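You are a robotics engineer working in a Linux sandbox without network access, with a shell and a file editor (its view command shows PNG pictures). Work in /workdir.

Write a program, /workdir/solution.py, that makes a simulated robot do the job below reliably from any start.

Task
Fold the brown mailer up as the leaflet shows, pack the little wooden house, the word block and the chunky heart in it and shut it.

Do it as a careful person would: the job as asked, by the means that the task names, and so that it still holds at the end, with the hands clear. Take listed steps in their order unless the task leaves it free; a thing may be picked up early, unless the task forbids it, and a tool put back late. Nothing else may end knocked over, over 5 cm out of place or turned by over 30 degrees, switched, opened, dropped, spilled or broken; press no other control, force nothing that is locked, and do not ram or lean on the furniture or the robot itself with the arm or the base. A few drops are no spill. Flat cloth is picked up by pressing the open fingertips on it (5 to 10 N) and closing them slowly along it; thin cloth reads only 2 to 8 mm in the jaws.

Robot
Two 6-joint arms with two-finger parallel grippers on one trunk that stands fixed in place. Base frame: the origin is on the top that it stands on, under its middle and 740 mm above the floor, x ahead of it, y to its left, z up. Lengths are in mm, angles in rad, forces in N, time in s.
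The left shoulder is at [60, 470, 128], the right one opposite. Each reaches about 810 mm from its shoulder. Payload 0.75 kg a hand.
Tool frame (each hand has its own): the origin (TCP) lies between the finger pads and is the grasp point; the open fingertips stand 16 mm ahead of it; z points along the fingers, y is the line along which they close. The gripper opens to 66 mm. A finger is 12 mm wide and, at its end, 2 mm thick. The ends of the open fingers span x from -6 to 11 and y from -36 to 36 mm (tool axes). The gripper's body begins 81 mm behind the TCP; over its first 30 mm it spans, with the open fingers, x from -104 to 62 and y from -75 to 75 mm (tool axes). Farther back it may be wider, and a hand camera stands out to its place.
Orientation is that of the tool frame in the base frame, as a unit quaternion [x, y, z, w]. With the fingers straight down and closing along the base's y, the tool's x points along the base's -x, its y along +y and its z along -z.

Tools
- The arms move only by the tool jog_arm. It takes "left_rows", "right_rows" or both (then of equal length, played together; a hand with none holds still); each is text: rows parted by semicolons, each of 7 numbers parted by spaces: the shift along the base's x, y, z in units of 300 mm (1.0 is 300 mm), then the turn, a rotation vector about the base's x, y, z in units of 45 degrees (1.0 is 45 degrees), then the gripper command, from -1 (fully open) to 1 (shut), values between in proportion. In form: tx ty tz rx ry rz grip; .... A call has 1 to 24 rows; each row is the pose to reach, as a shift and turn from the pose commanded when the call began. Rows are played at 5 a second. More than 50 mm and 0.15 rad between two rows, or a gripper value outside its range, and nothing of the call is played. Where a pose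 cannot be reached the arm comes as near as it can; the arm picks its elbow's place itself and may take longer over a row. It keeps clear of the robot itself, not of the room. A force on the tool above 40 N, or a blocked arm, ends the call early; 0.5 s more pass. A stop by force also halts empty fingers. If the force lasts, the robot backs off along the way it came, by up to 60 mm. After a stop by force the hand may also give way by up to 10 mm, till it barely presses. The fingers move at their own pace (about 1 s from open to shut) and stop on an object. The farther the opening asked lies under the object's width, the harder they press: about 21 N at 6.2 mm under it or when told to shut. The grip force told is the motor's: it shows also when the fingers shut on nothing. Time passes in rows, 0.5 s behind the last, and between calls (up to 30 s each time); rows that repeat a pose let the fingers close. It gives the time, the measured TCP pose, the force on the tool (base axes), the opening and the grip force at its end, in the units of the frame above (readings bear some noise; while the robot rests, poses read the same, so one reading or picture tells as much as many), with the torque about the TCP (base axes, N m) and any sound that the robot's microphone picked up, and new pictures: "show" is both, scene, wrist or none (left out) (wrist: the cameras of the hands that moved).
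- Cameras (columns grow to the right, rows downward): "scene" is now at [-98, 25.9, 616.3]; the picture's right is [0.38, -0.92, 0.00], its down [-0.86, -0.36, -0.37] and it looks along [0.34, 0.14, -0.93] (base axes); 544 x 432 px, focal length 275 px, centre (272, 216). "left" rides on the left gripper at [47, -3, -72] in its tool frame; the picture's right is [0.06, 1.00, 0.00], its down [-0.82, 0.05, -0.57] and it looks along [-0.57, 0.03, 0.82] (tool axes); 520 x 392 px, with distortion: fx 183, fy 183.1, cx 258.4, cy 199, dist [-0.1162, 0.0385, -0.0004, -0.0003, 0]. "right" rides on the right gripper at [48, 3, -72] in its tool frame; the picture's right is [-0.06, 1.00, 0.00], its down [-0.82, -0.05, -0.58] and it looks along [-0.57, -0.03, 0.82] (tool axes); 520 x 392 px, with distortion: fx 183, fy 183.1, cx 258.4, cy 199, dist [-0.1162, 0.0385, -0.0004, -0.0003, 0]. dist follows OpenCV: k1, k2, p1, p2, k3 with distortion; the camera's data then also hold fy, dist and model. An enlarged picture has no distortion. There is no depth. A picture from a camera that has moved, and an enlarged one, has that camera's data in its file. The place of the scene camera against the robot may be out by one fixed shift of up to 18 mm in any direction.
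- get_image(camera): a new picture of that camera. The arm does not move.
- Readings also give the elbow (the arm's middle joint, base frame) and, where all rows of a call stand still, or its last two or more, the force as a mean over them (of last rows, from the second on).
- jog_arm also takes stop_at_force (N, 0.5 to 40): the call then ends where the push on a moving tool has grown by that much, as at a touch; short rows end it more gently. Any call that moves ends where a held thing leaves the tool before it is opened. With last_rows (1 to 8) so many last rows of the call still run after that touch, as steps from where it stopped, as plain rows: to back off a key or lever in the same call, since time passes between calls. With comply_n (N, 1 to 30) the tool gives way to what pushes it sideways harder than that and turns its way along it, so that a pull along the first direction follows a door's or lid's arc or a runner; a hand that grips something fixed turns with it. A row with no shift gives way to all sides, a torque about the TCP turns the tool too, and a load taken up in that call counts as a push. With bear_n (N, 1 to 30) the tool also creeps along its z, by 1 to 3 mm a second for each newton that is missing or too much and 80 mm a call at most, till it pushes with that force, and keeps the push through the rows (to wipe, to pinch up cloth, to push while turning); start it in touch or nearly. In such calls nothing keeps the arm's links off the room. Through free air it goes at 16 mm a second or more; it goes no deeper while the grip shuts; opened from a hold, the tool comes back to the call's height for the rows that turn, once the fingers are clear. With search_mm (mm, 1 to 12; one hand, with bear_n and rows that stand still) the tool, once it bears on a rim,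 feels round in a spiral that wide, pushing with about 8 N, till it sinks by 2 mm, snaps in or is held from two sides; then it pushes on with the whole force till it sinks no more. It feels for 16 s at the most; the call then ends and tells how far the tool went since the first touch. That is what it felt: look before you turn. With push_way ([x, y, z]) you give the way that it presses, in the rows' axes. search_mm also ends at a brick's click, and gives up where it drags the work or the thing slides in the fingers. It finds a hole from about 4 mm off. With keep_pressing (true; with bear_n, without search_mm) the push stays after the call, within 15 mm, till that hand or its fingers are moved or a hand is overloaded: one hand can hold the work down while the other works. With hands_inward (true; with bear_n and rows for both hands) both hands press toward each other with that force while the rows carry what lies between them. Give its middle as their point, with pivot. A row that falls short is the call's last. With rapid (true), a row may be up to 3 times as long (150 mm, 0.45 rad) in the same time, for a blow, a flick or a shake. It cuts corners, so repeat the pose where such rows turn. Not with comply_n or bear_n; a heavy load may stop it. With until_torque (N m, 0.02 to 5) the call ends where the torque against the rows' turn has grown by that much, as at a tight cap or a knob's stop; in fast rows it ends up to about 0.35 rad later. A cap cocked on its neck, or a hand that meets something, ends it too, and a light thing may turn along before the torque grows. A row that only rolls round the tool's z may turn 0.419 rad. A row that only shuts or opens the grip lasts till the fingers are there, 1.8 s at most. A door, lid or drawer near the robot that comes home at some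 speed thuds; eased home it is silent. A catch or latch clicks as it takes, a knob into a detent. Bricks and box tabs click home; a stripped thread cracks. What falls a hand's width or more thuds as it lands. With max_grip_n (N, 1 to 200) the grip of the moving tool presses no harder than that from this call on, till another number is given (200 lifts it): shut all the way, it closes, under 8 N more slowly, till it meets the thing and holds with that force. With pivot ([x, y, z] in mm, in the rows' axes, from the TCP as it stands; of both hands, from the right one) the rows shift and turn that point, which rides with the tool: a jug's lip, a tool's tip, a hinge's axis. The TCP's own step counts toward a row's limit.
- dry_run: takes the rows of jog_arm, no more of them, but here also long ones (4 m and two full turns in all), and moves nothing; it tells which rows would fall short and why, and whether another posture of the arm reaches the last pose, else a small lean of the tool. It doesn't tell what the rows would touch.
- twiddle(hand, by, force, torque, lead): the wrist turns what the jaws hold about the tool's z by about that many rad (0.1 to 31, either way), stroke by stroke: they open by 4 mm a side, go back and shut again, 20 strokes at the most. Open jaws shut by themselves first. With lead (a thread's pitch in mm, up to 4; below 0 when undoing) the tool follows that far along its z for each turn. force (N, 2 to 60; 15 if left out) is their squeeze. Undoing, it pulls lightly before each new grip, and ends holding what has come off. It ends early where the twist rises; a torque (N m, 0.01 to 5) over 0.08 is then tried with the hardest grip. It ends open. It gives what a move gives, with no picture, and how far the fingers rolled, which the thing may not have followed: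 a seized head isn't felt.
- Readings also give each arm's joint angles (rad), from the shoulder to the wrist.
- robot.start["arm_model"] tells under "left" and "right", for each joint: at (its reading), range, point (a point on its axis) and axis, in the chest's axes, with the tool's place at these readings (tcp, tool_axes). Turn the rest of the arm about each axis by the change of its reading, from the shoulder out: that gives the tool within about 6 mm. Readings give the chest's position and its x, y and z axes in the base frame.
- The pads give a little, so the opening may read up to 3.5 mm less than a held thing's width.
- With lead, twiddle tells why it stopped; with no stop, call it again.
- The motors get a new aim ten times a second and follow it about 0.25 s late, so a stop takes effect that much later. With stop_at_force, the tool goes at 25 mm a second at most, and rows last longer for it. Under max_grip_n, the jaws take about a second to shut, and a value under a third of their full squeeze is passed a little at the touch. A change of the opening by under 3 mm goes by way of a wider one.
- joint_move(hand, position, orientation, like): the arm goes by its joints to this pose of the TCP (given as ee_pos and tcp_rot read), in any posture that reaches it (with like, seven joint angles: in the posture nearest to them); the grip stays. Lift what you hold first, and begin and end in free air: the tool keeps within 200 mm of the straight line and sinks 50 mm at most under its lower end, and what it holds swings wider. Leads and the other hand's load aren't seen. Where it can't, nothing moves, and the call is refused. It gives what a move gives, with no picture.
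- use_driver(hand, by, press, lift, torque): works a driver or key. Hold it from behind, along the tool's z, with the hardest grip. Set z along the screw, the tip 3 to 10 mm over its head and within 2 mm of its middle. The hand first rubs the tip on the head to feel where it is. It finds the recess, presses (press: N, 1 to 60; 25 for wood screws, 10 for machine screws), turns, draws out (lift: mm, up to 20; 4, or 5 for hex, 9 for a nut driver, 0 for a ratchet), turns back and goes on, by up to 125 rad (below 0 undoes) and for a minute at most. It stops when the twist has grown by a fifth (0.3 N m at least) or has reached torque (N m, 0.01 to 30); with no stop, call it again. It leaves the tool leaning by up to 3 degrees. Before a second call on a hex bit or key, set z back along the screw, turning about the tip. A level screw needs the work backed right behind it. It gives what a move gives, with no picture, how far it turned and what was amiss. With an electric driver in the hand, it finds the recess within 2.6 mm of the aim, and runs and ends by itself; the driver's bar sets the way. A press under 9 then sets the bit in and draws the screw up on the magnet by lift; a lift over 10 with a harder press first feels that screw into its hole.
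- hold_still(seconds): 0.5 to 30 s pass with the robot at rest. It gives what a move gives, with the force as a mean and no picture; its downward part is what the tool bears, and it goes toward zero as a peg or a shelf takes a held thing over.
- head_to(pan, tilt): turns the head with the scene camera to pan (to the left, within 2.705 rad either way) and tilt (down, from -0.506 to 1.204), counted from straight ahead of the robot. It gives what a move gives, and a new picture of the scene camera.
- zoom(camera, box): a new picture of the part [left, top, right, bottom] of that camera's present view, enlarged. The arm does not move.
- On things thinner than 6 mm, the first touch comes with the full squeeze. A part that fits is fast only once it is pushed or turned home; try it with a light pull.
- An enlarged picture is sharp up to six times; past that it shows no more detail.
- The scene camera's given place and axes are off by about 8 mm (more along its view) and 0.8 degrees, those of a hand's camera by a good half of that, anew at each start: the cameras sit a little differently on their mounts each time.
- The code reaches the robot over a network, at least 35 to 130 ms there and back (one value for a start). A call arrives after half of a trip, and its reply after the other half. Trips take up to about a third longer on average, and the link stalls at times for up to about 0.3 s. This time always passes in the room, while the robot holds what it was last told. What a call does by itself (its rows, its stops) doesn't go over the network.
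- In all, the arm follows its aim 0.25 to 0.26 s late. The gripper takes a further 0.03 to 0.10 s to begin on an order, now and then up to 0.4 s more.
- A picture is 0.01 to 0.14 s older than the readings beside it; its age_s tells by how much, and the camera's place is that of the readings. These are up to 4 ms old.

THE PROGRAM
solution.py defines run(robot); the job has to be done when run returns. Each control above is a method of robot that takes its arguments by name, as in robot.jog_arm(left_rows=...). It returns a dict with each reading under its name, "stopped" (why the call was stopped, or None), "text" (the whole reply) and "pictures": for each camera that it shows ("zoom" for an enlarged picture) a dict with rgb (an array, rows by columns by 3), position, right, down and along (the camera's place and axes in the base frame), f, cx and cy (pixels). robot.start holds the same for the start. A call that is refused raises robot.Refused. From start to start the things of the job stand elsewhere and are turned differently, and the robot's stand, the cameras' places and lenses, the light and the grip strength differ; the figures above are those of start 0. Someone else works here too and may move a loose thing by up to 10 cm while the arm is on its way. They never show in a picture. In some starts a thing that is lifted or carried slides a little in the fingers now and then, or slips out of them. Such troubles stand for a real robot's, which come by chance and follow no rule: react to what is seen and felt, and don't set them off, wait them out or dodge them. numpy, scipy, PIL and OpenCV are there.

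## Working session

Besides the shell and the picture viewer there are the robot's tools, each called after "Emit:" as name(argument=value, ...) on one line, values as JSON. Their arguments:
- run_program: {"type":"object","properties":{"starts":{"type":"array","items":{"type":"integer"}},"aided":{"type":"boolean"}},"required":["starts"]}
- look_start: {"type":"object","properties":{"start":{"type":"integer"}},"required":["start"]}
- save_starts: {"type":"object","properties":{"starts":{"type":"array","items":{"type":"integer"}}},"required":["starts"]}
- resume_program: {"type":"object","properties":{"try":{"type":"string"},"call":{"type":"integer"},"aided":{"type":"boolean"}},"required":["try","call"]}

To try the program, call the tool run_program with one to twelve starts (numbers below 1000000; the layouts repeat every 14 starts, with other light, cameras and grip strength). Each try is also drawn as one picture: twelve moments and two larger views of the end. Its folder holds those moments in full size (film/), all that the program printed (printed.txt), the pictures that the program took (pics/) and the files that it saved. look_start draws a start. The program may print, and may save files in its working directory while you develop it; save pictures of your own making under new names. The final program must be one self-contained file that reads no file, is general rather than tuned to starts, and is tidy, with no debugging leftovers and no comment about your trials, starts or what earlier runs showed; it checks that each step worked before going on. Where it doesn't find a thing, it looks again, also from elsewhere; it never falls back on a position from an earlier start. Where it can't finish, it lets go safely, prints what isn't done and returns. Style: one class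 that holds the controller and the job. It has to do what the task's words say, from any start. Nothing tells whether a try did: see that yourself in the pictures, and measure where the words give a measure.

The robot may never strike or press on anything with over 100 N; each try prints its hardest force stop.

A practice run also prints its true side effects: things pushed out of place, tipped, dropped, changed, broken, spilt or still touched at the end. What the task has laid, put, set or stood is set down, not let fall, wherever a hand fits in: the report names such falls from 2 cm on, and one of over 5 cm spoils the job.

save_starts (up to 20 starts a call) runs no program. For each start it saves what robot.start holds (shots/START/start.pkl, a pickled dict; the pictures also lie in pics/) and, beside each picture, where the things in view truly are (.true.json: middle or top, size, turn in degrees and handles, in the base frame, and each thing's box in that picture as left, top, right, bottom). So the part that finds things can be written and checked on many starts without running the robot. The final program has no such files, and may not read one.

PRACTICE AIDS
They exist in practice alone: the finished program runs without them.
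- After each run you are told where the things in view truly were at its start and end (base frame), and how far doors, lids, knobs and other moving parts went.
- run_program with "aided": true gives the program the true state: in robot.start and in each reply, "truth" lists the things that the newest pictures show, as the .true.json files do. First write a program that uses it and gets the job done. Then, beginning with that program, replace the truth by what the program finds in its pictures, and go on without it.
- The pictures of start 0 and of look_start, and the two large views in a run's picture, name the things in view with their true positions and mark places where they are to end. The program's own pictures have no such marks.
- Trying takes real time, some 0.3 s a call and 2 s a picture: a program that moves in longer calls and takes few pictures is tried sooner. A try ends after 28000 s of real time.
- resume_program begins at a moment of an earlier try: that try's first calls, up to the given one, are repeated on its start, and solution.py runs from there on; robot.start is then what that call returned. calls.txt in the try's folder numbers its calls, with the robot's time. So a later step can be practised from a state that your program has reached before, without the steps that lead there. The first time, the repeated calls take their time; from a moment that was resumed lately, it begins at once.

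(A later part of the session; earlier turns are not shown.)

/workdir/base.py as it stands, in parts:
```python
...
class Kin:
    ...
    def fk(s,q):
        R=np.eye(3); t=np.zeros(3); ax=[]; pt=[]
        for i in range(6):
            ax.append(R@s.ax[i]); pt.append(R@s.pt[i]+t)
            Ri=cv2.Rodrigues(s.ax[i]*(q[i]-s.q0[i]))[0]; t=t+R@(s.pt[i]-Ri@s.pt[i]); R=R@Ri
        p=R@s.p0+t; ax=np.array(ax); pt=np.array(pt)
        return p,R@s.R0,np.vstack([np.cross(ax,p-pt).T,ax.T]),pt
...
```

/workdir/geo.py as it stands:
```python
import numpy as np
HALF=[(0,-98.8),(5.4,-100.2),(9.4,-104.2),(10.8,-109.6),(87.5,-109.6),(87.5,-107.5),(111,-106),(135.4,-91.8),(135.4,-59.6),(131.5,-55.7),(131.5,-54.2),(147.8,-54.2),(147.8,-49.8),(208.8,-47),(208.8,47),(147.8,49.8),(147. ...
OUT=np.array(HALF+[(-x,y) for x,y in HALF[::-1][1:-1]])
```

```bash
cd /workdir; cat fit0.py; echo -------; cat cal0.py; echo ------; cat rect.py; echo -----; cat mont.py
```

```text
import pickle,sys
from base import *
from rect import project
from geo import OUT
from scipy.optimize import least_squares
from scipy.ndimage import map_coordinates,gaussian_filter
def samples(step=4):
    P=[];T=[]
    for a,b in zip(OUT,np.roll(OUT,-1,0)):
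        L=np.linalg.norm(b-a)
        if L<7: continue
        n=int(L/step)
        for t in (np.arange(n)+.5)/n: P.append(np.r_[a+(b-a)*t,3]);T.append(np.r_[(b-a)/L,0])
    for sx in(1,-1):
        for sy in (1,-1):
            for y in (20,24,28,32,35):
                P.append([sx*81.5,sy*y,3]);T.append([0,sx,0]);P.append([sx*86.2,sy*y,3]);T.append([0,-sx,0])
    return np.array(P),np.array(T)
def moved(pic,x):
    R=Rot.from_rotvec(x[3:6]/200).as_matrix(); q=dict(pic)
    for k in('right','down','along'): q[k]=R@pic[k]
    q['position']=pic['position']+x[:3]; return q
def fit(pic,c,R,x0=None):
    P,T=samples(); P=P@R.T+c; T=T@R.T; N=np.cross(T,[0,0,1])
    rgb=pic['rgb'].astype(float); F=rgb[...,0]-rgb[...,2]; V=rgb.sum(2); H,W=F.shape
    dark=cv2.dilate(cv2.morphologyEx((V<200).astype(np.uint8),cv2.MORPH_OPEN,np.ones((7,7),np.uint8)),np.ones((7,7),np.uint8))
    x=np.zeros(6) if x0 is None else x0.copy()
    for rng in (24,24,16,10,6,4,3,3):
        Fs=gaussian_filter(F,max(.5,rng/14)); q=moved(pic,x); d=P-q['position']
        uv=project(q,P); t=project(q,P+T)-uv; t/=np.linalg.norm(t,axis=1)[:,None]; n=np.c_[-t[:,1],t[:,0]]
        n*=np.sign(((project(q,P+N)-uv)*n).sum(1))[:,None]
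        ok=(d@q['along']>0.45*np.linalg.norm(d,axis=1))&(uv>5).all(1)&(uv<[W-5,H-5]).all(1)
        s=np.arange(-rng,rng+.1,.5); S=uv[:,None]+n[:,None]*s[None,:,None]-.5
        v=map_coordinates(Fs,[S[...,1],S[...,0]],order=1,mode='nearest'); g=-(v[:,2:]-v[:,:-2]); 
        g*=1-map_coordinates(dark,[S[:,1:-1,1],S[:,1:-1,0]],order=0,mode='nearest')
        k=np.clip((g*np.exp(-.5*(s[1:-1]/rng)**2)).argmax(1),1,g.shape[1]-2); i=np.arange(len(k)); a,b_,c_=g[i,k-1],g[i,k],g[i,k+1]
        off=s[1:-1][k]+.5*np.clip(.5*(a-c_)/(a-2*b_+c_-1e-9),-1,1); ok&=b_>(3 if rng>8 else 6)
        tg=(uv+n*off[:,None])[ok]; nn=n[ok]; PP=P[ok]
        r=least_squares(lambda x:np.r_[((project(moved(pic,x),PP)-tg)*nn).sum(1),x*.02],x,loss='cauchy',f_scale=max(.4,rng/7)); x=r.x
    res=r.fun[:-6]; inl=np.abs(res)<.8
    cov=np.linalg.inv(r.jac.T@r.jac)
    return x,inl.sum(),len(res),np.sqrt(np.mean(res[inl]**2)),cov
def draw(pic,c,R,col,im):
    P,_=samples(2); P=P@R.T+c; d=P-pic['position']; ok=d@pic['along']>.4*np.linalg.norm(d,axis=1)
    for u,v in project(pic,P[ok]):
        if 0<=u<im.shape[1] and 0<=v<im.shape[0]: im[int(v),int(u)]=col
if __name__=='__main__':
    run=sys.argv[1]
    am,tr,D=pickle.load(open(f'runs/{run}/data.pkl','rb')); c=A(250,-113,0);R=rz(np.radians(86)); ims=[]; out=[]
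    for d in D[8:]:
        pic=d[1]; x,ni,n,rms,cov=fit(pic,c,R)
        im=pic['rgb'].copy(); draw(pic,c,R,(255,0,0),im); draw(moved(pic,x),c,R,(0,255,0),im); ims.append(im[:392,:520])
        if d[0]=='zoom': print('scene',x[:3],np.degrees(x[3:]/200),ni,n,rms); continue
        h=d[0]; p=np.array(d[2][h+'_ee_pos']); Rt=Rot.from_quat(d[2][h+'_tcp_rot']).as_matrix(); tip=p+Rt[:,2]*16
        dR=Rot.from_rotvec(x[3:]/200).as_matrix(); e=pic['position']+x[:3]+dR@(tip-pic['position'])-tip
        print(h[0],'tip',tip,'tiperr',e,'rot tool',np.degrees(Rt.T@x[3:]/200),ni,n,round(rms,2),'q',np.array(d[2][h+'_joint angles'])[[0,1,3,4,5,6]])
        out.append((h,d[2],pic|{'rgb':None},x,ni,n,cov))
    pickle.dump((am,out),open(f'fit_{run}.pkl','wb'))
    cv2.imwrite('v/a.png',np.vstack([np.hstack([ims[i] for i in r]) for r in ((1,2,5),(10,17,20))])[...,::-1])
-------
import pickle,sys
from base import *
from scipy.optimize import least_squares
np.set_printoptions(precision=2)
for run in ('013_start1','013_start15'):
  am,out=pickle.load(open(f'fit_{run}.pkl','rb'))
  for h in('left','right'):
    K=Kin({'arm_model':am},h); rows=[]
    for o in out:
        if o[0]!=h: continue
        _,rd,pic,x,ni,n,cov=o
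        q=np.array(rd[h+'_joint angles'])[[0,1,3,4,5,6]]; p,R,J,pt=K.fk(q)
        pr=np.array(rd[h+'_ee_pos']); Rr=Rot.from_quat(rd[h+'_tcp_rot']).as_matrix()
        tip=pr+Rr[:,2]*16; w=x[3:]/200; e=x[:3]+np.cross(w,tip-pic['position'])
        ax=J[3:].T; Jt=np.vstack([np.cross(ax,tip-pt).T,ax.T*100])
        cam=pic['position']; Mt=np.block([[Rr,np.cross(Rr.T,tip-cam).T/100],[np.zeros((3,3)),Rr]])
        Wt=np.zeros((6,3)); Wt[0,0]=Wt[1,1]=1; Wt[:3,2]=np.cross([0,0,1],tip-A(250,-113,0))/100; Wt[5,2]=1
        # gravity torques (unit masses): upper arm, forearm, hand
        cs=[(.8,(pt[1]+pt[2])/2,2),(.8,(pt[2]+pt[4])/2,4),(.9,pt[4]+Rr[:,2]*90,6)]
        tau=np.array([sum(m*np.cross(c-pt[i],[0,0,-9.8])@ax[i] for m,c,k in cs if i<k) for i in range(6)])/1000
        rows.append((np.r_[e,w*100],Jt,Mt,Wt,tau,p-pr))
    y=np.concatenate([r[0] for r in rows])
    print(run,h,'fk-read max',np.abs([r[5] for r in rows]).max(0))
    for name,f in (('mount',lambda r:np.c_[r[2],r[3]]),('mount+off',lambda r:np.c_[r[2],r[3],r[1]/57.3]),('+flex',lambda r:np.c_[r[2],r[3],r[1]/57.3,r[1]*r[4]/57.3])):
        X=np.vstack([f(r) for r in rows]); n=X.shape[1]
        lam=np.r_[[.1]*3,[.4]*3,[1.,1,1],[.15]*6,[.3]*6][:n]*.5
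        s=np.linalg.lstsq(np.r_[X,np.diag(lam)],np.r_[y,np.zeros(n)],rcond=None)[0]; res=(y-X@s).reshape(-1,6)
        print('  ',name,'rms',np.sqrt((res**2).mean(0)),'max',np.abs(res).max(0)[:3],'\n      mount',s[:6],'w',s[6:9],'off',s[9:15],'flex',s[15:])
------
import pickle,sys,numpy as np,cv2
from base import *
def project(pic,P):
    d=P-pic['position']; z=d@pic['along']; x=d@pic['right']/z; y=d@pic['down']/z
    if 'dist' in pic:
        k1,k2,p1,p2,k3=pic['dist']; r2=x*x+y*y; k=1+k1*r2+k2*r2*r2+k3*r2**3
        x,y=x*k+2*p1*x*y+p2*(r2+2*x*x), y*k+p1*(r2+2*y*y)+2*p2*x*y
    return np.stack([pic['cx']+pic['f']*x,pic['cy']+pic.get('fy',pic['f'])*y],-1)
if __name__=='__main__':
    am,tr,D=pickle.load(open('runs/013_start1/data.pkl','rb'))
    c=A(250,-113,0);R=rz(np.radians(86))
    S=3.4
    xs=np.arange(-240,240,1/S); ys=np.arange(280,-130,-1/S)
    X,Y=np.meshgrid(xs,ys); P=np.stack([X,Y,np.full_like(X,3)],-1)@R.T+c
    acc=np.zeros(X.shape+(3,)); W=np.zeros(X.shape)
    for k,(n,pic) in enumerate([d for d in D if d[0]=='zoom']):
        uv=project(pic,P).astype(np.float32)-0.5
        im=cv2.remap(pic['rgb'],uv[...,0],uv[...,1],cv2.INTER_CUBIC)
        w=np.clip(np.minimum(np.minimum(uv[...,0],543-uv[...,0]),np.minimum(uv[...,1],431-uv[...,1])),0,50)*(1 if k<8 else 0.01)
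        acc+=im*w[...,None]; W+=w
    im=(acc/(W[...,None]+1e-9)).astype(np.uint8)
    cv2.imwrite('v/top.png',im[...,::-1])
-----
import sys,glob
from PIL import Image,ImageDraw
out=sys.argv[1]; cols=int(sys.argv[2]); fs=sys.argv[3:]
ims=[Image.open(f).convert('RGB') for f in fs]
w=max(i.width for i in ims); h=max(i.height for i in ims)
W=Image.new('RGB',(w*cols,h*((len(ims)+cols-1)//cols)))
for j,(f,im) in enumerate(zip(fs,ims)):
    ImageDraw.Draw(im).text((3,3),f.split('/')[-1],fill=(255,255,0))
    W.paste(im,(w*(j%cols),h*(j//cols)))
if W.width>1640: W=W.resize((1640,W.height*1640//W.width),Image.LANCZOS)
W.save(out)
```

View /workdir/start0/pics/000_scene.png

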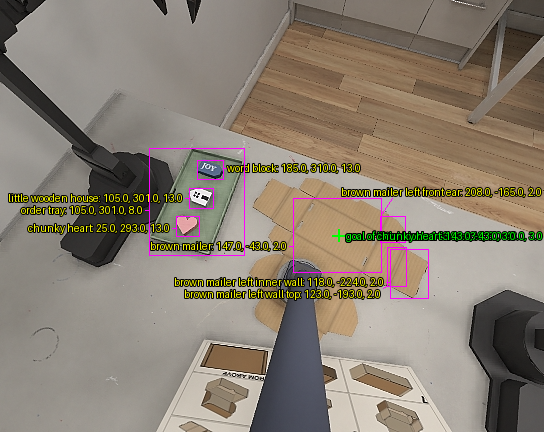

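```bash
cd /workdir; ls v pics | head -60; ls runs/002_start1 runs/002_start1/pics | head -40; cat lay.py | head -30; cat runs/012_start1/calls.txt | cut -c1-200 | tail -40
```

```text
pics:

v:
a.png
all0.png
all1.png
all2.png
b.png
top.png
runs/002_start1:
pics

runs/002_start1/pics:
000_left.json
000_left.png
000_right.json
000_right.png
000_scene.json
000_scene.png
import pickle,json
from base import *
from rect import project
ims=[]
for i in range(14):
    d=pickle.load(open(f'shots/{i}/start.pkl','rb')); pic=d['pictures']['scene']
    X,Y=np.meshgrid(np.arange(550,-300,-3.),np.arange(650,-550,-3.),indexing='ij'); P=np.stack([X,Y,0*X],-1)
    uv=project(pic,P).astype(np.float32); im=cv2.remap(pic['rgb'],uv[...,0],uv[...,1],cv2.INTER_LINEAR)
    for x in range(-200,600,100): cv2.line(im,(0,(550-x)//3),(12,(550-x)//3),(255,0,0)); cv2.putText(im,str(x),(14,(550-x)//3+4),0,.35,(255,0,0))
    for x in (300,400): im[(550-x)//3,::4]=(255,0,0)
    im[::4,650//3]=(255,0,0)
    cv2.putText(im,str(i),(360,20),0,.7,(255,255,0),2); ims.append(im)
ims+= [ims[0]*0]*2
cv2.imwrite('v/a.png',np.vstack([np.hstack(ims[k:k+4]) for k in (0,4,8,12)])[...,::-1])
17 26.9 s jog_arm
18 27.0 s zoom
19 28.4 s jog_arm
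20 28.4 s zoom
21 29.9 s jog_arm
22 30.0 s zoom
23 31.6 s jog_arm
24 31.6 s zoom
25 33.2 s jog_arm
26 33.2 s zoom
27 34.8 s jog_arm
28 34.8 s zoom
29 36.4 s jog_arm
30 36.4 s zoom
31 38.0 s jog_arm
32 38.0 s zoom
33 39.6 s jog_arm
34 39.7 s zoom
35 41.2 s jog_arm
36 41.5 s zoom
37 43.0 s jog_arm
38 43.1 s zoom
39 44.6 s jog_arm
40 44.7 s zoom
41 45.7 s head_to
42 45.8 s get_image
43 47.1 s jog_arm
44 47.2 s zoom
45 48.5 s jog_arm
46 48.6 s zoom
47 50.1 s jog_arm
48 50.2 s zoom
49 51.8 s jog_arm
50 51.8 s zoom
51 53.4 s jog_arm
52 53.4 s zoom
53 56.6 s jog_arm
54 56.6 s zoom
55 77.2 s hold_still
56 77.2 s zoom
```

View /workdir/v/top.png

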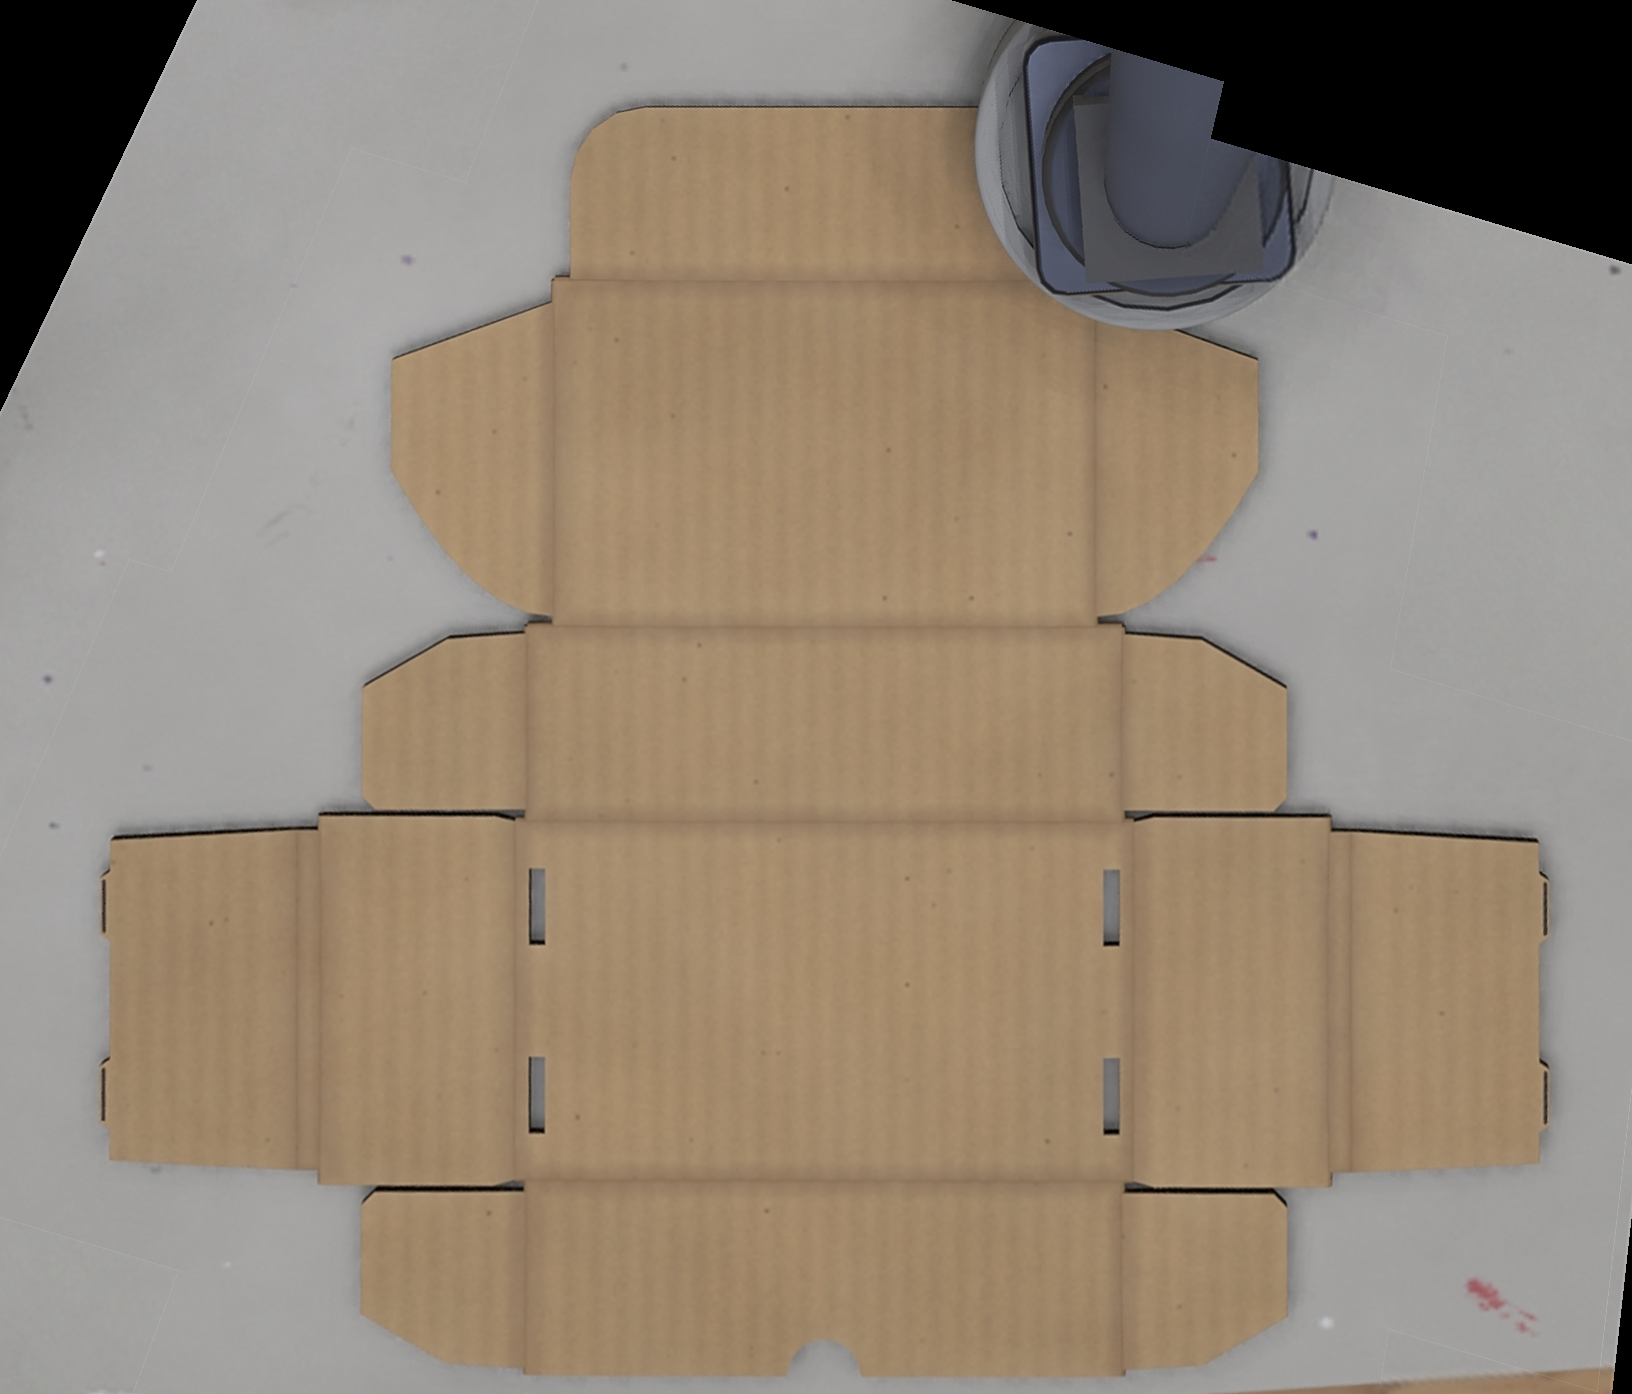

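```bash
cd /workdir; python3 lay.py; python3 -c "
import json
for i in (0,10):
    for t in json.load(open(f'shots/{i}/pics/000_scene.true.json')): print(t)
" | cut -c1-400
```

```text
time_s
things
time_s
things
```

View /workdir/v/a.png

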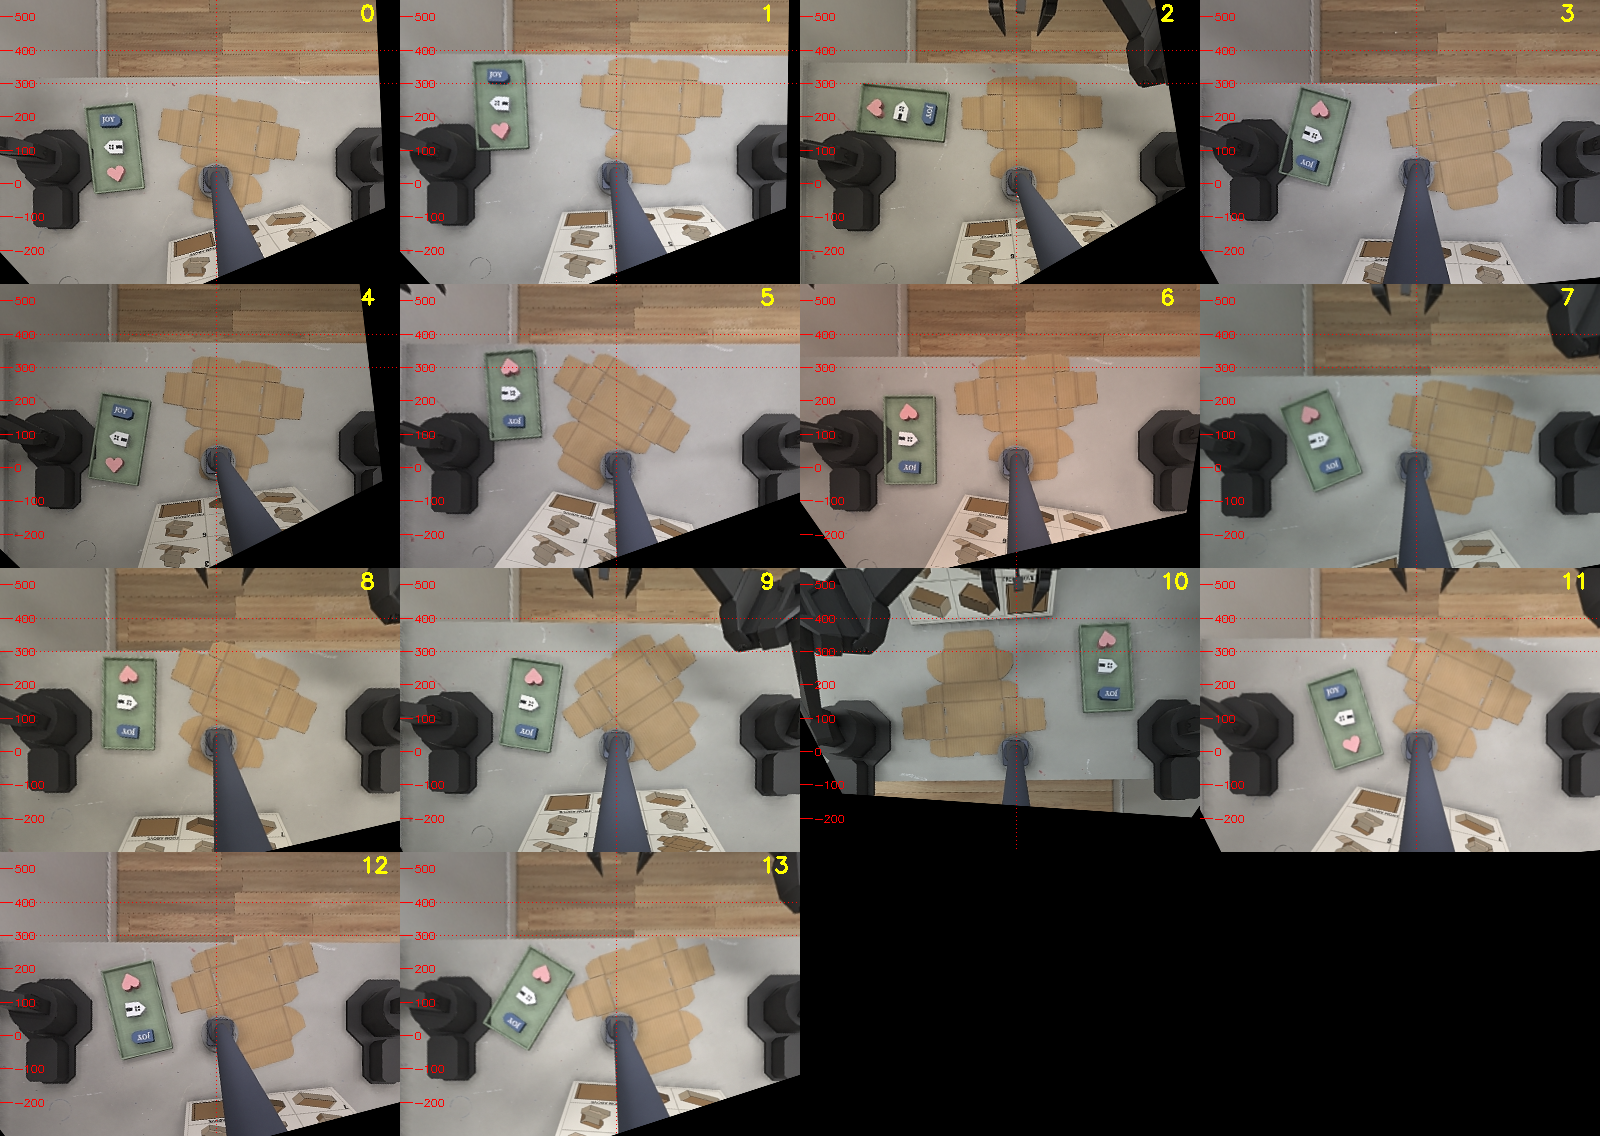

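```bash
cd /workdir
cat fr0.py; cat > fr1.py <<'E'
import pickle
from base import *
np.set_printoptions(precision=2)
for run in ('014_start10','014_start4'):
  am,D=pickle.load(open(f'runs/{run}/data.pkl','rb'))
  for h in('left','right'):
    K=Kin({'arm_model':am},h); E=[];F=[];Js=[];Q=[]
    for d in D:
        cmd,q,f,pose=d[h]; q=np.array(q)[[0,1,3,4,5,6]]; p,R,J,_=K.fk(q)
        e=np.linalg.solve(J,np.r_[cmd[0]-pose[0],Rot.from_matrix(cmd[1]@pose[1].T).as_rotvec()])
        E.append(e);F.append(f);Js.append(J);Q.append(q)
    E=np.array(E);F=np.array(F)
    X=[]
    for e,J in zip(E,Js):
        J=J.copy(); J[:3]/=1000; Ji=np.linalg.inv(J.T)[:3]; X.append(np.c_[-Ji*e,Ji])
    X=np.vstack(X); s=np.linalg.lstsq(X,F.ravel(),rcond=None)[0]
    print(run,h,'K',s[:6],'b',s[6:],'res',(F.ravel()-X@s).std(),F.std(0))
    if h=='left':
        for i in list(range(0,30))+list(range(88,100)): print(i,(np.array(Q[i])+E[i]-Q[0])*1000,E[i]*1000,F[i])
E
python3 fr1.py | head -60; python3 fr1.py | grep 014
```

```text
import pickle
from base import *
np.set_printoptions(precision=1)
for run in ('014_start4','014_start10'):
  am,D=pickle.load(open(f'runs/{run}/data.pkl','rb'))
  for h in('left','right'):
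    K=Kin({'arm_model':am},h); Q=[];C=[]
    for d in D:
        (p,R),q,F,(pm,Rm)=d[h]; q=np.array(q)[[0,1,3,4,5,6]]; qc,e=K.ik(p,R,q); qm,e=K.ik(pm,Rm,q); Q.append(qm);C.append(qc)
    Q=np.array(Q);C=np.array(C); E=(C-Q)*1000; dQ=np.diff(Q,axis=0,prepend=Q[:1])*1000
    print(run,h)
    if run=='014_start4':
      if h=='right':
        for i in list(range(0,22,1)): print('  ',i,E[i],dQ[i],D[i][h][3][0]-D[i][h][0][0],D[i][h][2])
    for name,sl in (('small',slice(1,85)),('big',slice(85,None,2)),('bighold',slice(86,None,2))):
        e=E[sl];dq=dQ[sl]
        with np.errstate(all='ignore'):
          print('  ',name,'pos',np.array([np.median(e[dq[:,j]>3,j]) if (dq[:,j]>3).any() else 0 for j in range(6)]),'neg',np.array([np.median(e[dq[:,j]<-3,j]) if (dq[:,j]<-3).any() else 0 for j in range(6)]),'sd',np.array([np.std((e*np.sign(dq))[abs(dq[:,j])>3,j]) if (abs(dq[:,j])>3).any() else 0 for j in range(6)]))
    if run=='014_start10' and h=='right':
        el=np.array([K.fk(q)[3][2] for q in Q]); o=np.argsort(el[:,1])[:14]
        for i in o: print(i,el[i],Q[i][:2],E[i])
014_start10 left K [ 44.78  57.8   74.3   13.89   6.78 -11.55] b [ 0.72 -0.34  0.84 -0.74 -0.82 -0.59] res 1.3938804222611827 [2.39 3.67 1.79]
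0 [  8.07 -16.85  19.6  -22.12 -45.06  14.27] [  8.07 -16.85  19.6  -22.12 -45.06  14.27] [ 2.6 -5.6  0.9]
1 [  7.03 -20.13  13.47 -21.75 -35.26  17.02] [  9.03 -13.13  13.47 -22.75 -37.26  17.02] [ 2.5 -4.8 -1.2]
2 [  8.98 -23.05   8.36 -26.27 -28.34  20.97] [ 11.98 -16.05   8.36 -26.27 -40.34  20.97] [-0.3 -0.5 -3.9]
3 [  9.07 -26.53   4.   -28.58 -20.9   25.36] [ 12.07 -12.53   4.   -26.58 -41.9   22.36] [-0.8  0.6 -3.8]
4 [  9.1  -29.04  -3.76 -31.07 -12.21  29.48] [ 12.1  -15.04   5.24 -27.07 -40.21  21.48] [ 0.  -0.8 -3.4]
5 [  9.33 -31.18  -8.84 -34.25  -4.99  33.75] [ 12.33 -17.18   7.16 -27.25 -39.99  21.75] [-0.3 -0.4 -4.6]
6 [  9.71 -35.24 -12.72 -37.56   1.66  37.88] [ 12.71 -17.24   3.28 -28.56 -36.34  23.88] [-0.1  0.1 -4.6]
7 [  9.12 -38.58 -17.33 -38.69  10.99  41.04] [ 12.12 -15.58   3.67 -27.69 -38.01  22.04] [ 0.  -1.2 -3.5]
8 [  8.63 -34.2  -13.46 -33.02   3.28  34.91] [ 11.63 -11.2    9.54 -22.02 -45.72  15.91] [-0.1 -1.4 -2.1]
9 [  9.23 -33.29  -7.85 -33.09  -3.53  32.72] [ 12.23  -8.29  15.15 -22.09 -47.53  13.72] [ 1.9 -2.3  0.2]
10 [  9.48 -30.46  -0.9  -30.69 -13.42  27.39] [ 12.48  -5.46  22.1  -19.69 -53.42  13.39] [ 2.1 -2.1  1. ]
11 [  9.79 -27.89   3.66 -28.92 -22.86  25.37] [ 12.79  -2.89  26.66 -19.92 -53.86  11.37] [ 2.  -3.1  3.1]
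12 [  8.78 -24.42   9.17 -22.81 -30.57  17.72] [ 11.78   0.58  26.17 -15.81 -54.57   7.72] [ 1.6 -1.9  1.8]
13 [ 10.31 -20.29  14.1  -25.28 -37.88  20.43] [ 13.31   4.71  24.1  -21.28 -54.88  13.43] [ 0.8 -1.4  1.6]
14 [  9.64 -18.1   19.9  -20.26 -44.78  13.64] [ 12.64   6.9   22.9  -20.26 -51.78  12.64] [ 1.3 -1.7  1.9]
15 [  9.8  -15.07  26.36 -17.23 -54.36   8.22] [ 12.8    9.93  21.36 -20.23 -51.36  14.22] [ 1.6 -1.4  2. ]
16 [  9.15 -12.11  31.03 -13.91 -61.73   5.49] [ 12.15  12.89  21.03 -18.91 -51.73  12.49] [ 0.9 -1.2  2.6]
17 [ 10.51  -7.97  35.84 -13.59 -69.97   2.29] [ 13.51  15.03  21.84 -21.59 -52.97  16.29] [ 0.2 -0.9  2.6]
18 [  9.86  -4.31  40.35  -9.84 -77.07  -1.44] [ 12.86  13.69  23.35 -17.84 -51.07  12.56] [0.7 0.  2.7]
19 [  9.06  -1.19  45.62  -4.56 -86.06  -8.01] [ 12.06  14.81  24.62 -16.56 -55.06   9.99] [ 0.6 -0.7  2.1]
20 [ 10.6    3.34  49.45  -4.64 -93.87  -9.78] [ 13.6   16.34  23.45 -19.64 -55.87  13.22] [ 0.4 -0.7  2.6]
21 [  8.3    6.45  52.51   1.01 -99.51 -16.45] [ 11.3   17.45  21.51 -15.99 -52.51   9.55] [ 1.  -0.1  3. ]
22 [  8.2    3.19  48.66  -2.18 -90.97 -11.94] [ 11.2   14.19  15.66 -19.18 -43.97  14.06] [0.3 0.8 1.1]
23 [  9.24  -0.84  45.11  -4.93 -86.97  -8.97] [ 12.24  10.16  12.11 -21.93 -44.97  16.03] [-1.8  1.8 -0.8]
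24 [  9.18  -3.58  37.82  -9.23 -76.26  -3.48] [ 12.18   7.42   6.82 -24.23 -41.26  17.52] [-1.3  2.5 -2.5]
25 [  9.17  -7.88  34.43 -11.41 -70.72  -0.67] [ 12.17   3.12   6.43 -23.41 -42.72  17.33] [-1.6  2.5 -2.5]
26 [  8.81 -10.34  27.47 -14.58 -59.77   5.07] [ 11.81   0.66   6.47 -24.58 -40.77  21.07] [-2.1  2.2 -2.3]
27 [  8.97 -14.45  24.81 -14.77 -54.5    5.75] [ 11.97  -3.45   8.81 -21.77 -44.5   14.75] [-0.3  2.5 -3.1]
28 [  9.2  -17.74  19.96 -17.44 -48.24  13.69] [ 12.2   -6.74   5.96 -24.44 -41.24  20.69] [-0.5  1.  -3.6]
29 [  5.13 -23.45  25.54 -18.39 -43.32  12.05] [ 10.13 -12.45  13.54 -25.39 -40.32  19.05] [ 0.8 -2.3 -2.1]
88 [-127.15 -166.17   66.49  156.17  108.08 -266.02] [  8.85 -23.17  31.49  -8.83 -55.92  -4.02] [ 3.7 -4.4  0.8]
89 [-140.83 -114.48  112.43  400.55  214.67 -512.46] [  4.17   9.52  28.43   4.55 -42.33 -23.46] [-0.3 -0.8  1.2]
90 [ 163.45   97.88   15.27 -339.34 -215.23  426.71] [ 13.45  17.88   5.27 -49.34 -40.23  49.71] [-0.9  3.4  0.3]
91 [ -20.37 -183.27  219.31  -41.62 -146.47  293.66] [ 10.63  -8.27  17.31 -32.62 -36.47  33.66] [ 1.3 -5.3 -0.3]
92 [ 207.22  -53.87  -50.45 -567.64  179.52  572.69] [ 15.22  13.13  14.55 -39.64 -31.48  35.69] [-0.9  4.  -2.2]
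93 [  61.17 -142.74  -22.41 -165.02  290.64   30.81] [ 12.17 -21.74  33.59 -14.02 -48.36  11.81] [ 2.5 -4.8  0.1]
94 [-123.25 -126.8   234.95  570.46   33.   -755.82] [ 14.75  11.2   26.95  15.46 -58.   -22.82] [0.4 0.7 1.3]
95 [ 101.32  -74.65  -83.75 -192.48   80.16   34.73] [ 20.32   7.35  19.25 -33.48 -48.84  34.73] [-1.7  4.2 -3.1]
96 [-153.99   81.95   -2.2   247.65   14.12 -185.77] [ 13.01  15.95  16.8   -8.35 -50.88   6.23] [-0.3 -1.2  2.8]
97 [  93.18  -19.04  144.51 -337.4   -71.75  461.14] [ 21.18  -5.04  18.51 -42.4  -40.75  48.14] [ 2.7 -5.6 -0.4]
98 [ -92.32   20.15  -51.23  291.05 -174.34 -366.82] [ 10.68  10.15   7.77  -3.95 -52.34   2.18] [-2.7  4.1 -0.1]
99 [  15.89  168.   -234.03 -293.39  231.84  -25.09] [ 15.89   9.    15.97 -31.39 -46.16  21.91] [-3.3  4.9 -0.9]
014_start10 right K [24.57 49.54 96.2   5.8   0.54 -6.66] b [-0.07  0.12 -0.4   0.2  -0.22  0.14] res 1.1453889199238514 [3.08 2.8  2.3 ]
014_start4 left K [40.21 52.97 89.16 22.86 -5.12 -7.78] b [ 0.11 -0.21 -0.67 -0.03  0.04  0.05] res 1.021992982143987 [2.76 4.39 1.88]
0 [  4.01   7.14 -16.49  -2.27  -4.06  -2.87] [  4.01   7.14 -16.49  -2.27  -4.06  -2.87] [-2.4  5.1 -1.7]
1 [  3.05   3.27 -21.62  -3.24   2.9   -1.58] [  3.05   3.27 -17.62  -3.24   2.9   -1.58] [-3.   4.8 -2.3]
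2 [  4.42  -1.37 -24.19  -8.87   8.98   5.65] [  4.42  -1.37 -15.19  -8.87  -0.02   8.65] [-2.1  4.4 -3. ]
3 [  4.58  -2.73 -30.57 -10.52  18.48   7.7 ] [  4.58  -2.73 -18.57 -10.52   2.48  10.7 ] [-2.2  3.1 -2.6]
4 [  3.46  -5.33 -37.33 -12.61  28.29  12.92] [  3.46  -5.33 -16.33 -10.61   2.29  13.92] [-3.7  4.  -2.3]
5 [  4.48  -9.71 -41.82 -14.98  34.73  16.58] [  4.48  -9.71 -15.82  -9.98  -0.27  14.58] [-2.7  2.7 -2.3]
6 [  5.27 -12.65 -46.41 -18.32  42.02  22.11] [  5.27 -12.65 -15.41 -11.32  -1.98  16.11] [-2.5  3.1 -3.5]
7 [  4.64 -15.48 -51.94 -18.67  49.37  21.84] [  4.64 -15.48 -14.94  -8.67  -1.63  12.84] [-1.2  1.8 -2.7]
8 [  5.72 -11.41 -47.77 -19.79  43.34  23.08] [  5.72 -11.41 -10.77  -9.79  -7.66  14.08] [ 0.   1.  -1.4]
9 [  4.15 -10.77 -41.79 -14.98  34.83  16.99] [ 4.15 -8.77 -4.79 -5.98 -7.17  7.99] [-0.1 -1.7  0. ]
10 [  5.33  -5.68 -36.42 -15.14  25.43  14.89] [ 5.33 -5.68  0.58 -6.14 -9.57  7.89] [ 0.7 -1.2  1.6]
11 [  3.32  -3.93 -28.89  -8.29  15.88   5.57] [  3.32  -3.93   4.11  -3.29 -10.12   3.57] [ 1.5 -2.8  2.6]
12 [  3.53   0.16 -25.03  -8.02   9.94   4.15] [ 3.53  0.16  0.97 -6.02 -7.06  7.15] [ 1.4 -1.7  2.2]
13 [  4.75   2.97 -20.54  -7.85   1.43   3.93] [ 4.75  2.97 -1.54 -9.85 -7.57 11.93] [ 0.9 -1.3  3. ]
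14 [  4.15   6.31 -17.24  -2.48  -5.86  -0.91] [ 4.15  6.31  0.76 -7.48 -8.86  9.09] [ 0.8 -2.   3.6]
014_start10 left K [ 44.78  57.8   74.3   13.89   6.78 -11.55] b [ 0.72 -0.34  0.84 -0.74 -0.82 -0.59] res 1.3938804222611827 [2.39 3.67 1.79]
014_start10 right K [24.57 49.54 96.2   5.8   0.54 -6.66] b [-0.07  0.12 -0.4   0.2  -0.22  0.14] res 1.1453889199238514 [3.08 2.8  2.3 ]
014_start4 left K [40.21 52.97 89.16 22.86 -5.12 -7.78] b [ 0.11 -0.21 -0.67 -0.03  0.04  0.05] res 1.021992982143987 [2.76 4.39 1.88]
014_start4 right K [ 14.54  51.24  96.51 -11.92  11.36   3.28] b [ 0.01  0.28 -0.24  0.21 -0.23  0.16] res 0.9069293652665283 [3.13 2.73 2.1 ]Exception ignored on flushing sys.stdout:
BrokenPipeError: [Errno 32] Broken pipe
```

```bash
cd /workdir; python3 - <<'E'
import pickle,json,numpy as np
d=pickle.load(open('shots/0/start.pkl','rb'))
print(d['arm_model']['left']); print([k for k in d])
for i in range(14):
    d=pickle.load(open(f'shots/{i}/start.pkl','rb')); print(i,d['left_ee_pos'],d['right_ee_pos'],d['head pan, tilt'])
for t in json.load(open('shots/10/pics/000_scene.true.json'))['things']: print(t)
E
ls runs/014_start4 runs/014_start4/film; tail -30 runs/014_start4/printed.txt | cut -c1-300
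```

```text
{'at': [0.07243, -0.03159, 0.0, 1.55718, -0.00192, 1.62752, 0.07051], 'range': [[-3.05433, 3.05433], [-1.81514, 1.22173], [0.0, 0.0], [0.03491, 3.10669], [-3.05433, 3.05433], [-1.8326, 2.19911], [-3.05433, 3.05433]], 'point': [[60.0, 470.0, -48.0], [60.0, 470.0, 0.0], [60.0, 470.0, 0.0], [109.9, 466.4, 301.8], [309.2, 451.9, 310.8], [408.8, 444.7, 315.3], [407.6, 445.0, 210.6]], 'axis': [[0.0, 0.0, -1.0], [0.0723, 0.9974, 0.0], [0.0, 0.0, 0.0], [0.0723, 0.9974, 0.0], [-0.9964, 0.0722, -0.0452], [0.0722, 0.9974, 0.0018], [0.0114, -0.0027, 0.9999]], 'slides': [False, False, False, False, False, False, False], 'tcp': [406.6, 445.3, 115.6], 'tool_axes': [[-0.9999, 0.0009, 0.0106], [0.0009, 1.0, 0.0027], [-0.0106, 0.0027, -0.9999]]}
['stopped', 'text', 'clock', 'left_ee_pos', 'left_tcp_rot', 'left_ft_force', 'left_wrist_torque', 'left_width', 'left_grip_force', 'left_joint angles', 'left_elbow', 'right_ee_pos', 'right_tcp_rot', 'right_ft_force', 'right_wrist_torque', 'right_width', 'right_grip_force', 'right_joint angles', 'right_elbow', 'chest position', 'chest axes', 'head pan, tilt', 'pictures', 'arm_model']
0 [406.5, 445.3, 243.4] [395.9, -469.4, 204.3] [0.394, 1.19]
1 [373.4, 366.0, 231.2] [396.1, -470.0, 204.3] [0.367, 1.164]
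2 [329.7, 427.0, 274.5] [289.7, 13.2, 206.1] [0.524, 1.19]
3 [349.9, 372.0, 247.1] [396.0, -469.8, 204.7] [0.099, 1.201]
4 [260.6, 385.4, 303.1] [396.0, -469.9, 204.9] [0.463, 1.194]
5 [317.5, 380.3, 233.5] [395.9, -470.1, 204.6] [0.34, 1.059]
6 [318.1, 424.2, 236.7] [395.9, -470.0, 204.2] [0.227, 1.154]
7 [318.2, 329.1, 260.2] [289.3, 4.2, 205.6] [0.176, 1.199]
8 [301.5, 354.7, 271.8] [289.9, 3.0, 205.0] [0.227, 1.14]
9 [351.3, 474.2, 331.0] [289.1, 14.1, 204.4] [0.066, 1.201]
10 [289.9, -6.7, 205.4] [369.7, -422.7, 275.1] [-0.068, 0.995]
11 [330.6, 256.8, 271.6] [289.7, -7.7, 205.3] [0.084, 1.215]
12 [366.1, 451.5, 273.8] [395.9, -469.8, 204.4] [0.255, 1.201]
13 [376.3, 436.0, 251.4] [290.2, -0.7, 205.4] [0.312, 1.108]
{'name': 'brown mailer', 'centre': [109.0, 121.0, 2.0], 'size': [181.0, 105.0, 3.0], 'yaw': -86.0, 'tilt': 0, 'foot_top_z': [0.0, 3.0], 'box': [174, 274, 253, 328]}
{'name': 'little wooden house', 'centre': [258.0, -273.0, 13.0], 'size': [38.0, 56.0, 16.0], 'yaw': 176.0, 'tilt': 0, 'foot_top_z': [5.0, 21.0], 'box': [345, 228, 367, 242]}
{'name': 'brown mailer inside', 'top': [113.0, 122.0, 3.0], 'size': [137.0, 78.0], 'yaw': -86.0}
{'name': 'word block', 'centre': [178.0, -276.0, 13.0], 'size': [60.0, 34.0, 16.0], 'yaw': 87.0, 'tilt': 0, 'foot_top_z': [5.0, 21.0], 'box': [353, 254, 379, 268]}
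{'name': 'chunky heart', 'centre': [338.0, -269.0, 13.0], 'size': [50.0, 45.0, 16.0], 'yaw': 100.0, 'tilt': 0, 'foot_top_z': [5.0, 21.0], 'box': [341, 205, 358, 220]}
{'name': 'brown mailer right lid wing', 'centre': [276.0, 32.0, 2.0], 'handles': [[288.0, 13.0, 2.0]], 'moves': 'turns', 'axis': [-1.0, -0.07, 0.0], 'pivot': [273.0, 52.0, 2.0], 'now': 0.0, 'shut_open': [90.0, 0.0], 'box': [240, 225, 258, 254]}
{'name': 'brown mailer right back ear', 'centre': [196.0, 16.0, 2.0], 'handles': [[193.0, -1.0, 2.0]], 'moves': 'turns', 'axis': [-1.0, -0.07, 0.0], 'pivot': [197.0, 40.0, 2.0], 'now': 0.0, 'shut_open': [90.0, 0.0], 'box': [246, 255, 265, 273]}
{'name': 'brown mailer lid', 'centre': [269.0, 132.0, 2.0], 'moves': 'turns', 'axis': [0.07, -1.0, 0.0], 'pivot': [219.0, 129.0, 2.0], 'now': -0.0, 'shut_open': [90.0, 0.0], 'box': [183, 223, 243, 262]}
{'name': 'brown mailer tuck flap', 'centre': [345.0, 137.0, 2.0], 'handles': [[362.0, 138.0, 2.0]], 'moves': 'turns', 'axis': [0.07, -1.0, 0.0], 'pivot': [320.0, 135.0, 2.0], 'now': -0.0, 'shut_open': [90.0, 0.0], 'box': [186, 210, 238, 229]}
{'name': 'mailer leaflet', 'centre': [497.0, 102.0, 133.0], 'size': [420.0, 193.0, 265.0], 'yaw': -86.0, 'tilt': 0, 'foot_top_z': [0.0, 265.0], 'box': [125, 90, 294, 211]}
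{'name': 'brown mailer back wall', 'centre': [190.0, 127.0, 2.0], 'moves': 'turns', 'axis': [0.07, -1.0, 0.0], 'pivot': [162.0, 125.0, 2.0], 'now': -0.0, 'shut_open': [90.0, 0.0], 'box': [178, 254, 248, 283]}
{'name': 'brown mailer right wall top', 'centre': [119.0, -30.0, 2.0], 'moves': 'turns', 'axis': [-1.0, -0.07, 0.0], 'pivot': [119.0, -26.0, 2.0], 'now': 0.0, 'shut_open': [90.0, 0.0], 'box': [271, 272, 279, 312]}
{'name': 'brown mailer right outer wall', 'centre': [117.0, 2.0, 2.0], 'moves': 'turns', 'axis': [-1.0, -0.07, 0.0], 'pivot': [115.0, 31.0, 2.0], 'now': -0.0, 'shut_open': [90.0, 0.0], 'box': [249, 271, 277, 317]}
{'name': 'brown mailer right inner wall', 'centre': [121.0, -61.0, 2.0], 'handles': [[122.0, -81.0, 2.0]], 'moves': 'turns', 'axis': [-1.0, -0.07, 0.0], 'pivot': [119.0, -33.0, 2.0], 'now': 0.0, 'shut_open': [90.0, 0.0], 'box': [273, 270, 301, 311]}
{'name': 'brown mailer left lid wing', 'centre': [263.0, 232.0, 2.0], 'handles': [[273.0, 252.0, 2.0]], 'moves': 'turns', 'axis': [1.0, 0.07, 0.0], 'pivot': [263.0, 211.0, 2.0], 'now': 0.0, 'shut_open': [90.0, 0.0], 'box': [166, 231, 185, 261]}
{'name': 'brown mailer right front ear', 'centre': [37.0, 6.0, 2.0], 'handles': [[42.0, -11.0, 2.0]], 'moves': 'turns', 'axis': [-1.0, -0.07, 0.0], 'pivot': [33.0, 29.0, 2.0], 'now': -0.0, 'shut_open': [90.0, 0.0], 'box': [251, 315, 272, 322]}
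runs/014_start4:
calls.txt
data.pkl
film
film.png
pics
printed.txt
solution.py

runs/014_start4/film:
00_0s.png
01_11s.png
02_22s.png
03_39s.png
04_50s.png
05_61s.png
06_72s.png
07_84s.png
08_96s.png
09_116s.png
10_130s.png
11_140s.png
True /workdir/runs/014_start4
```

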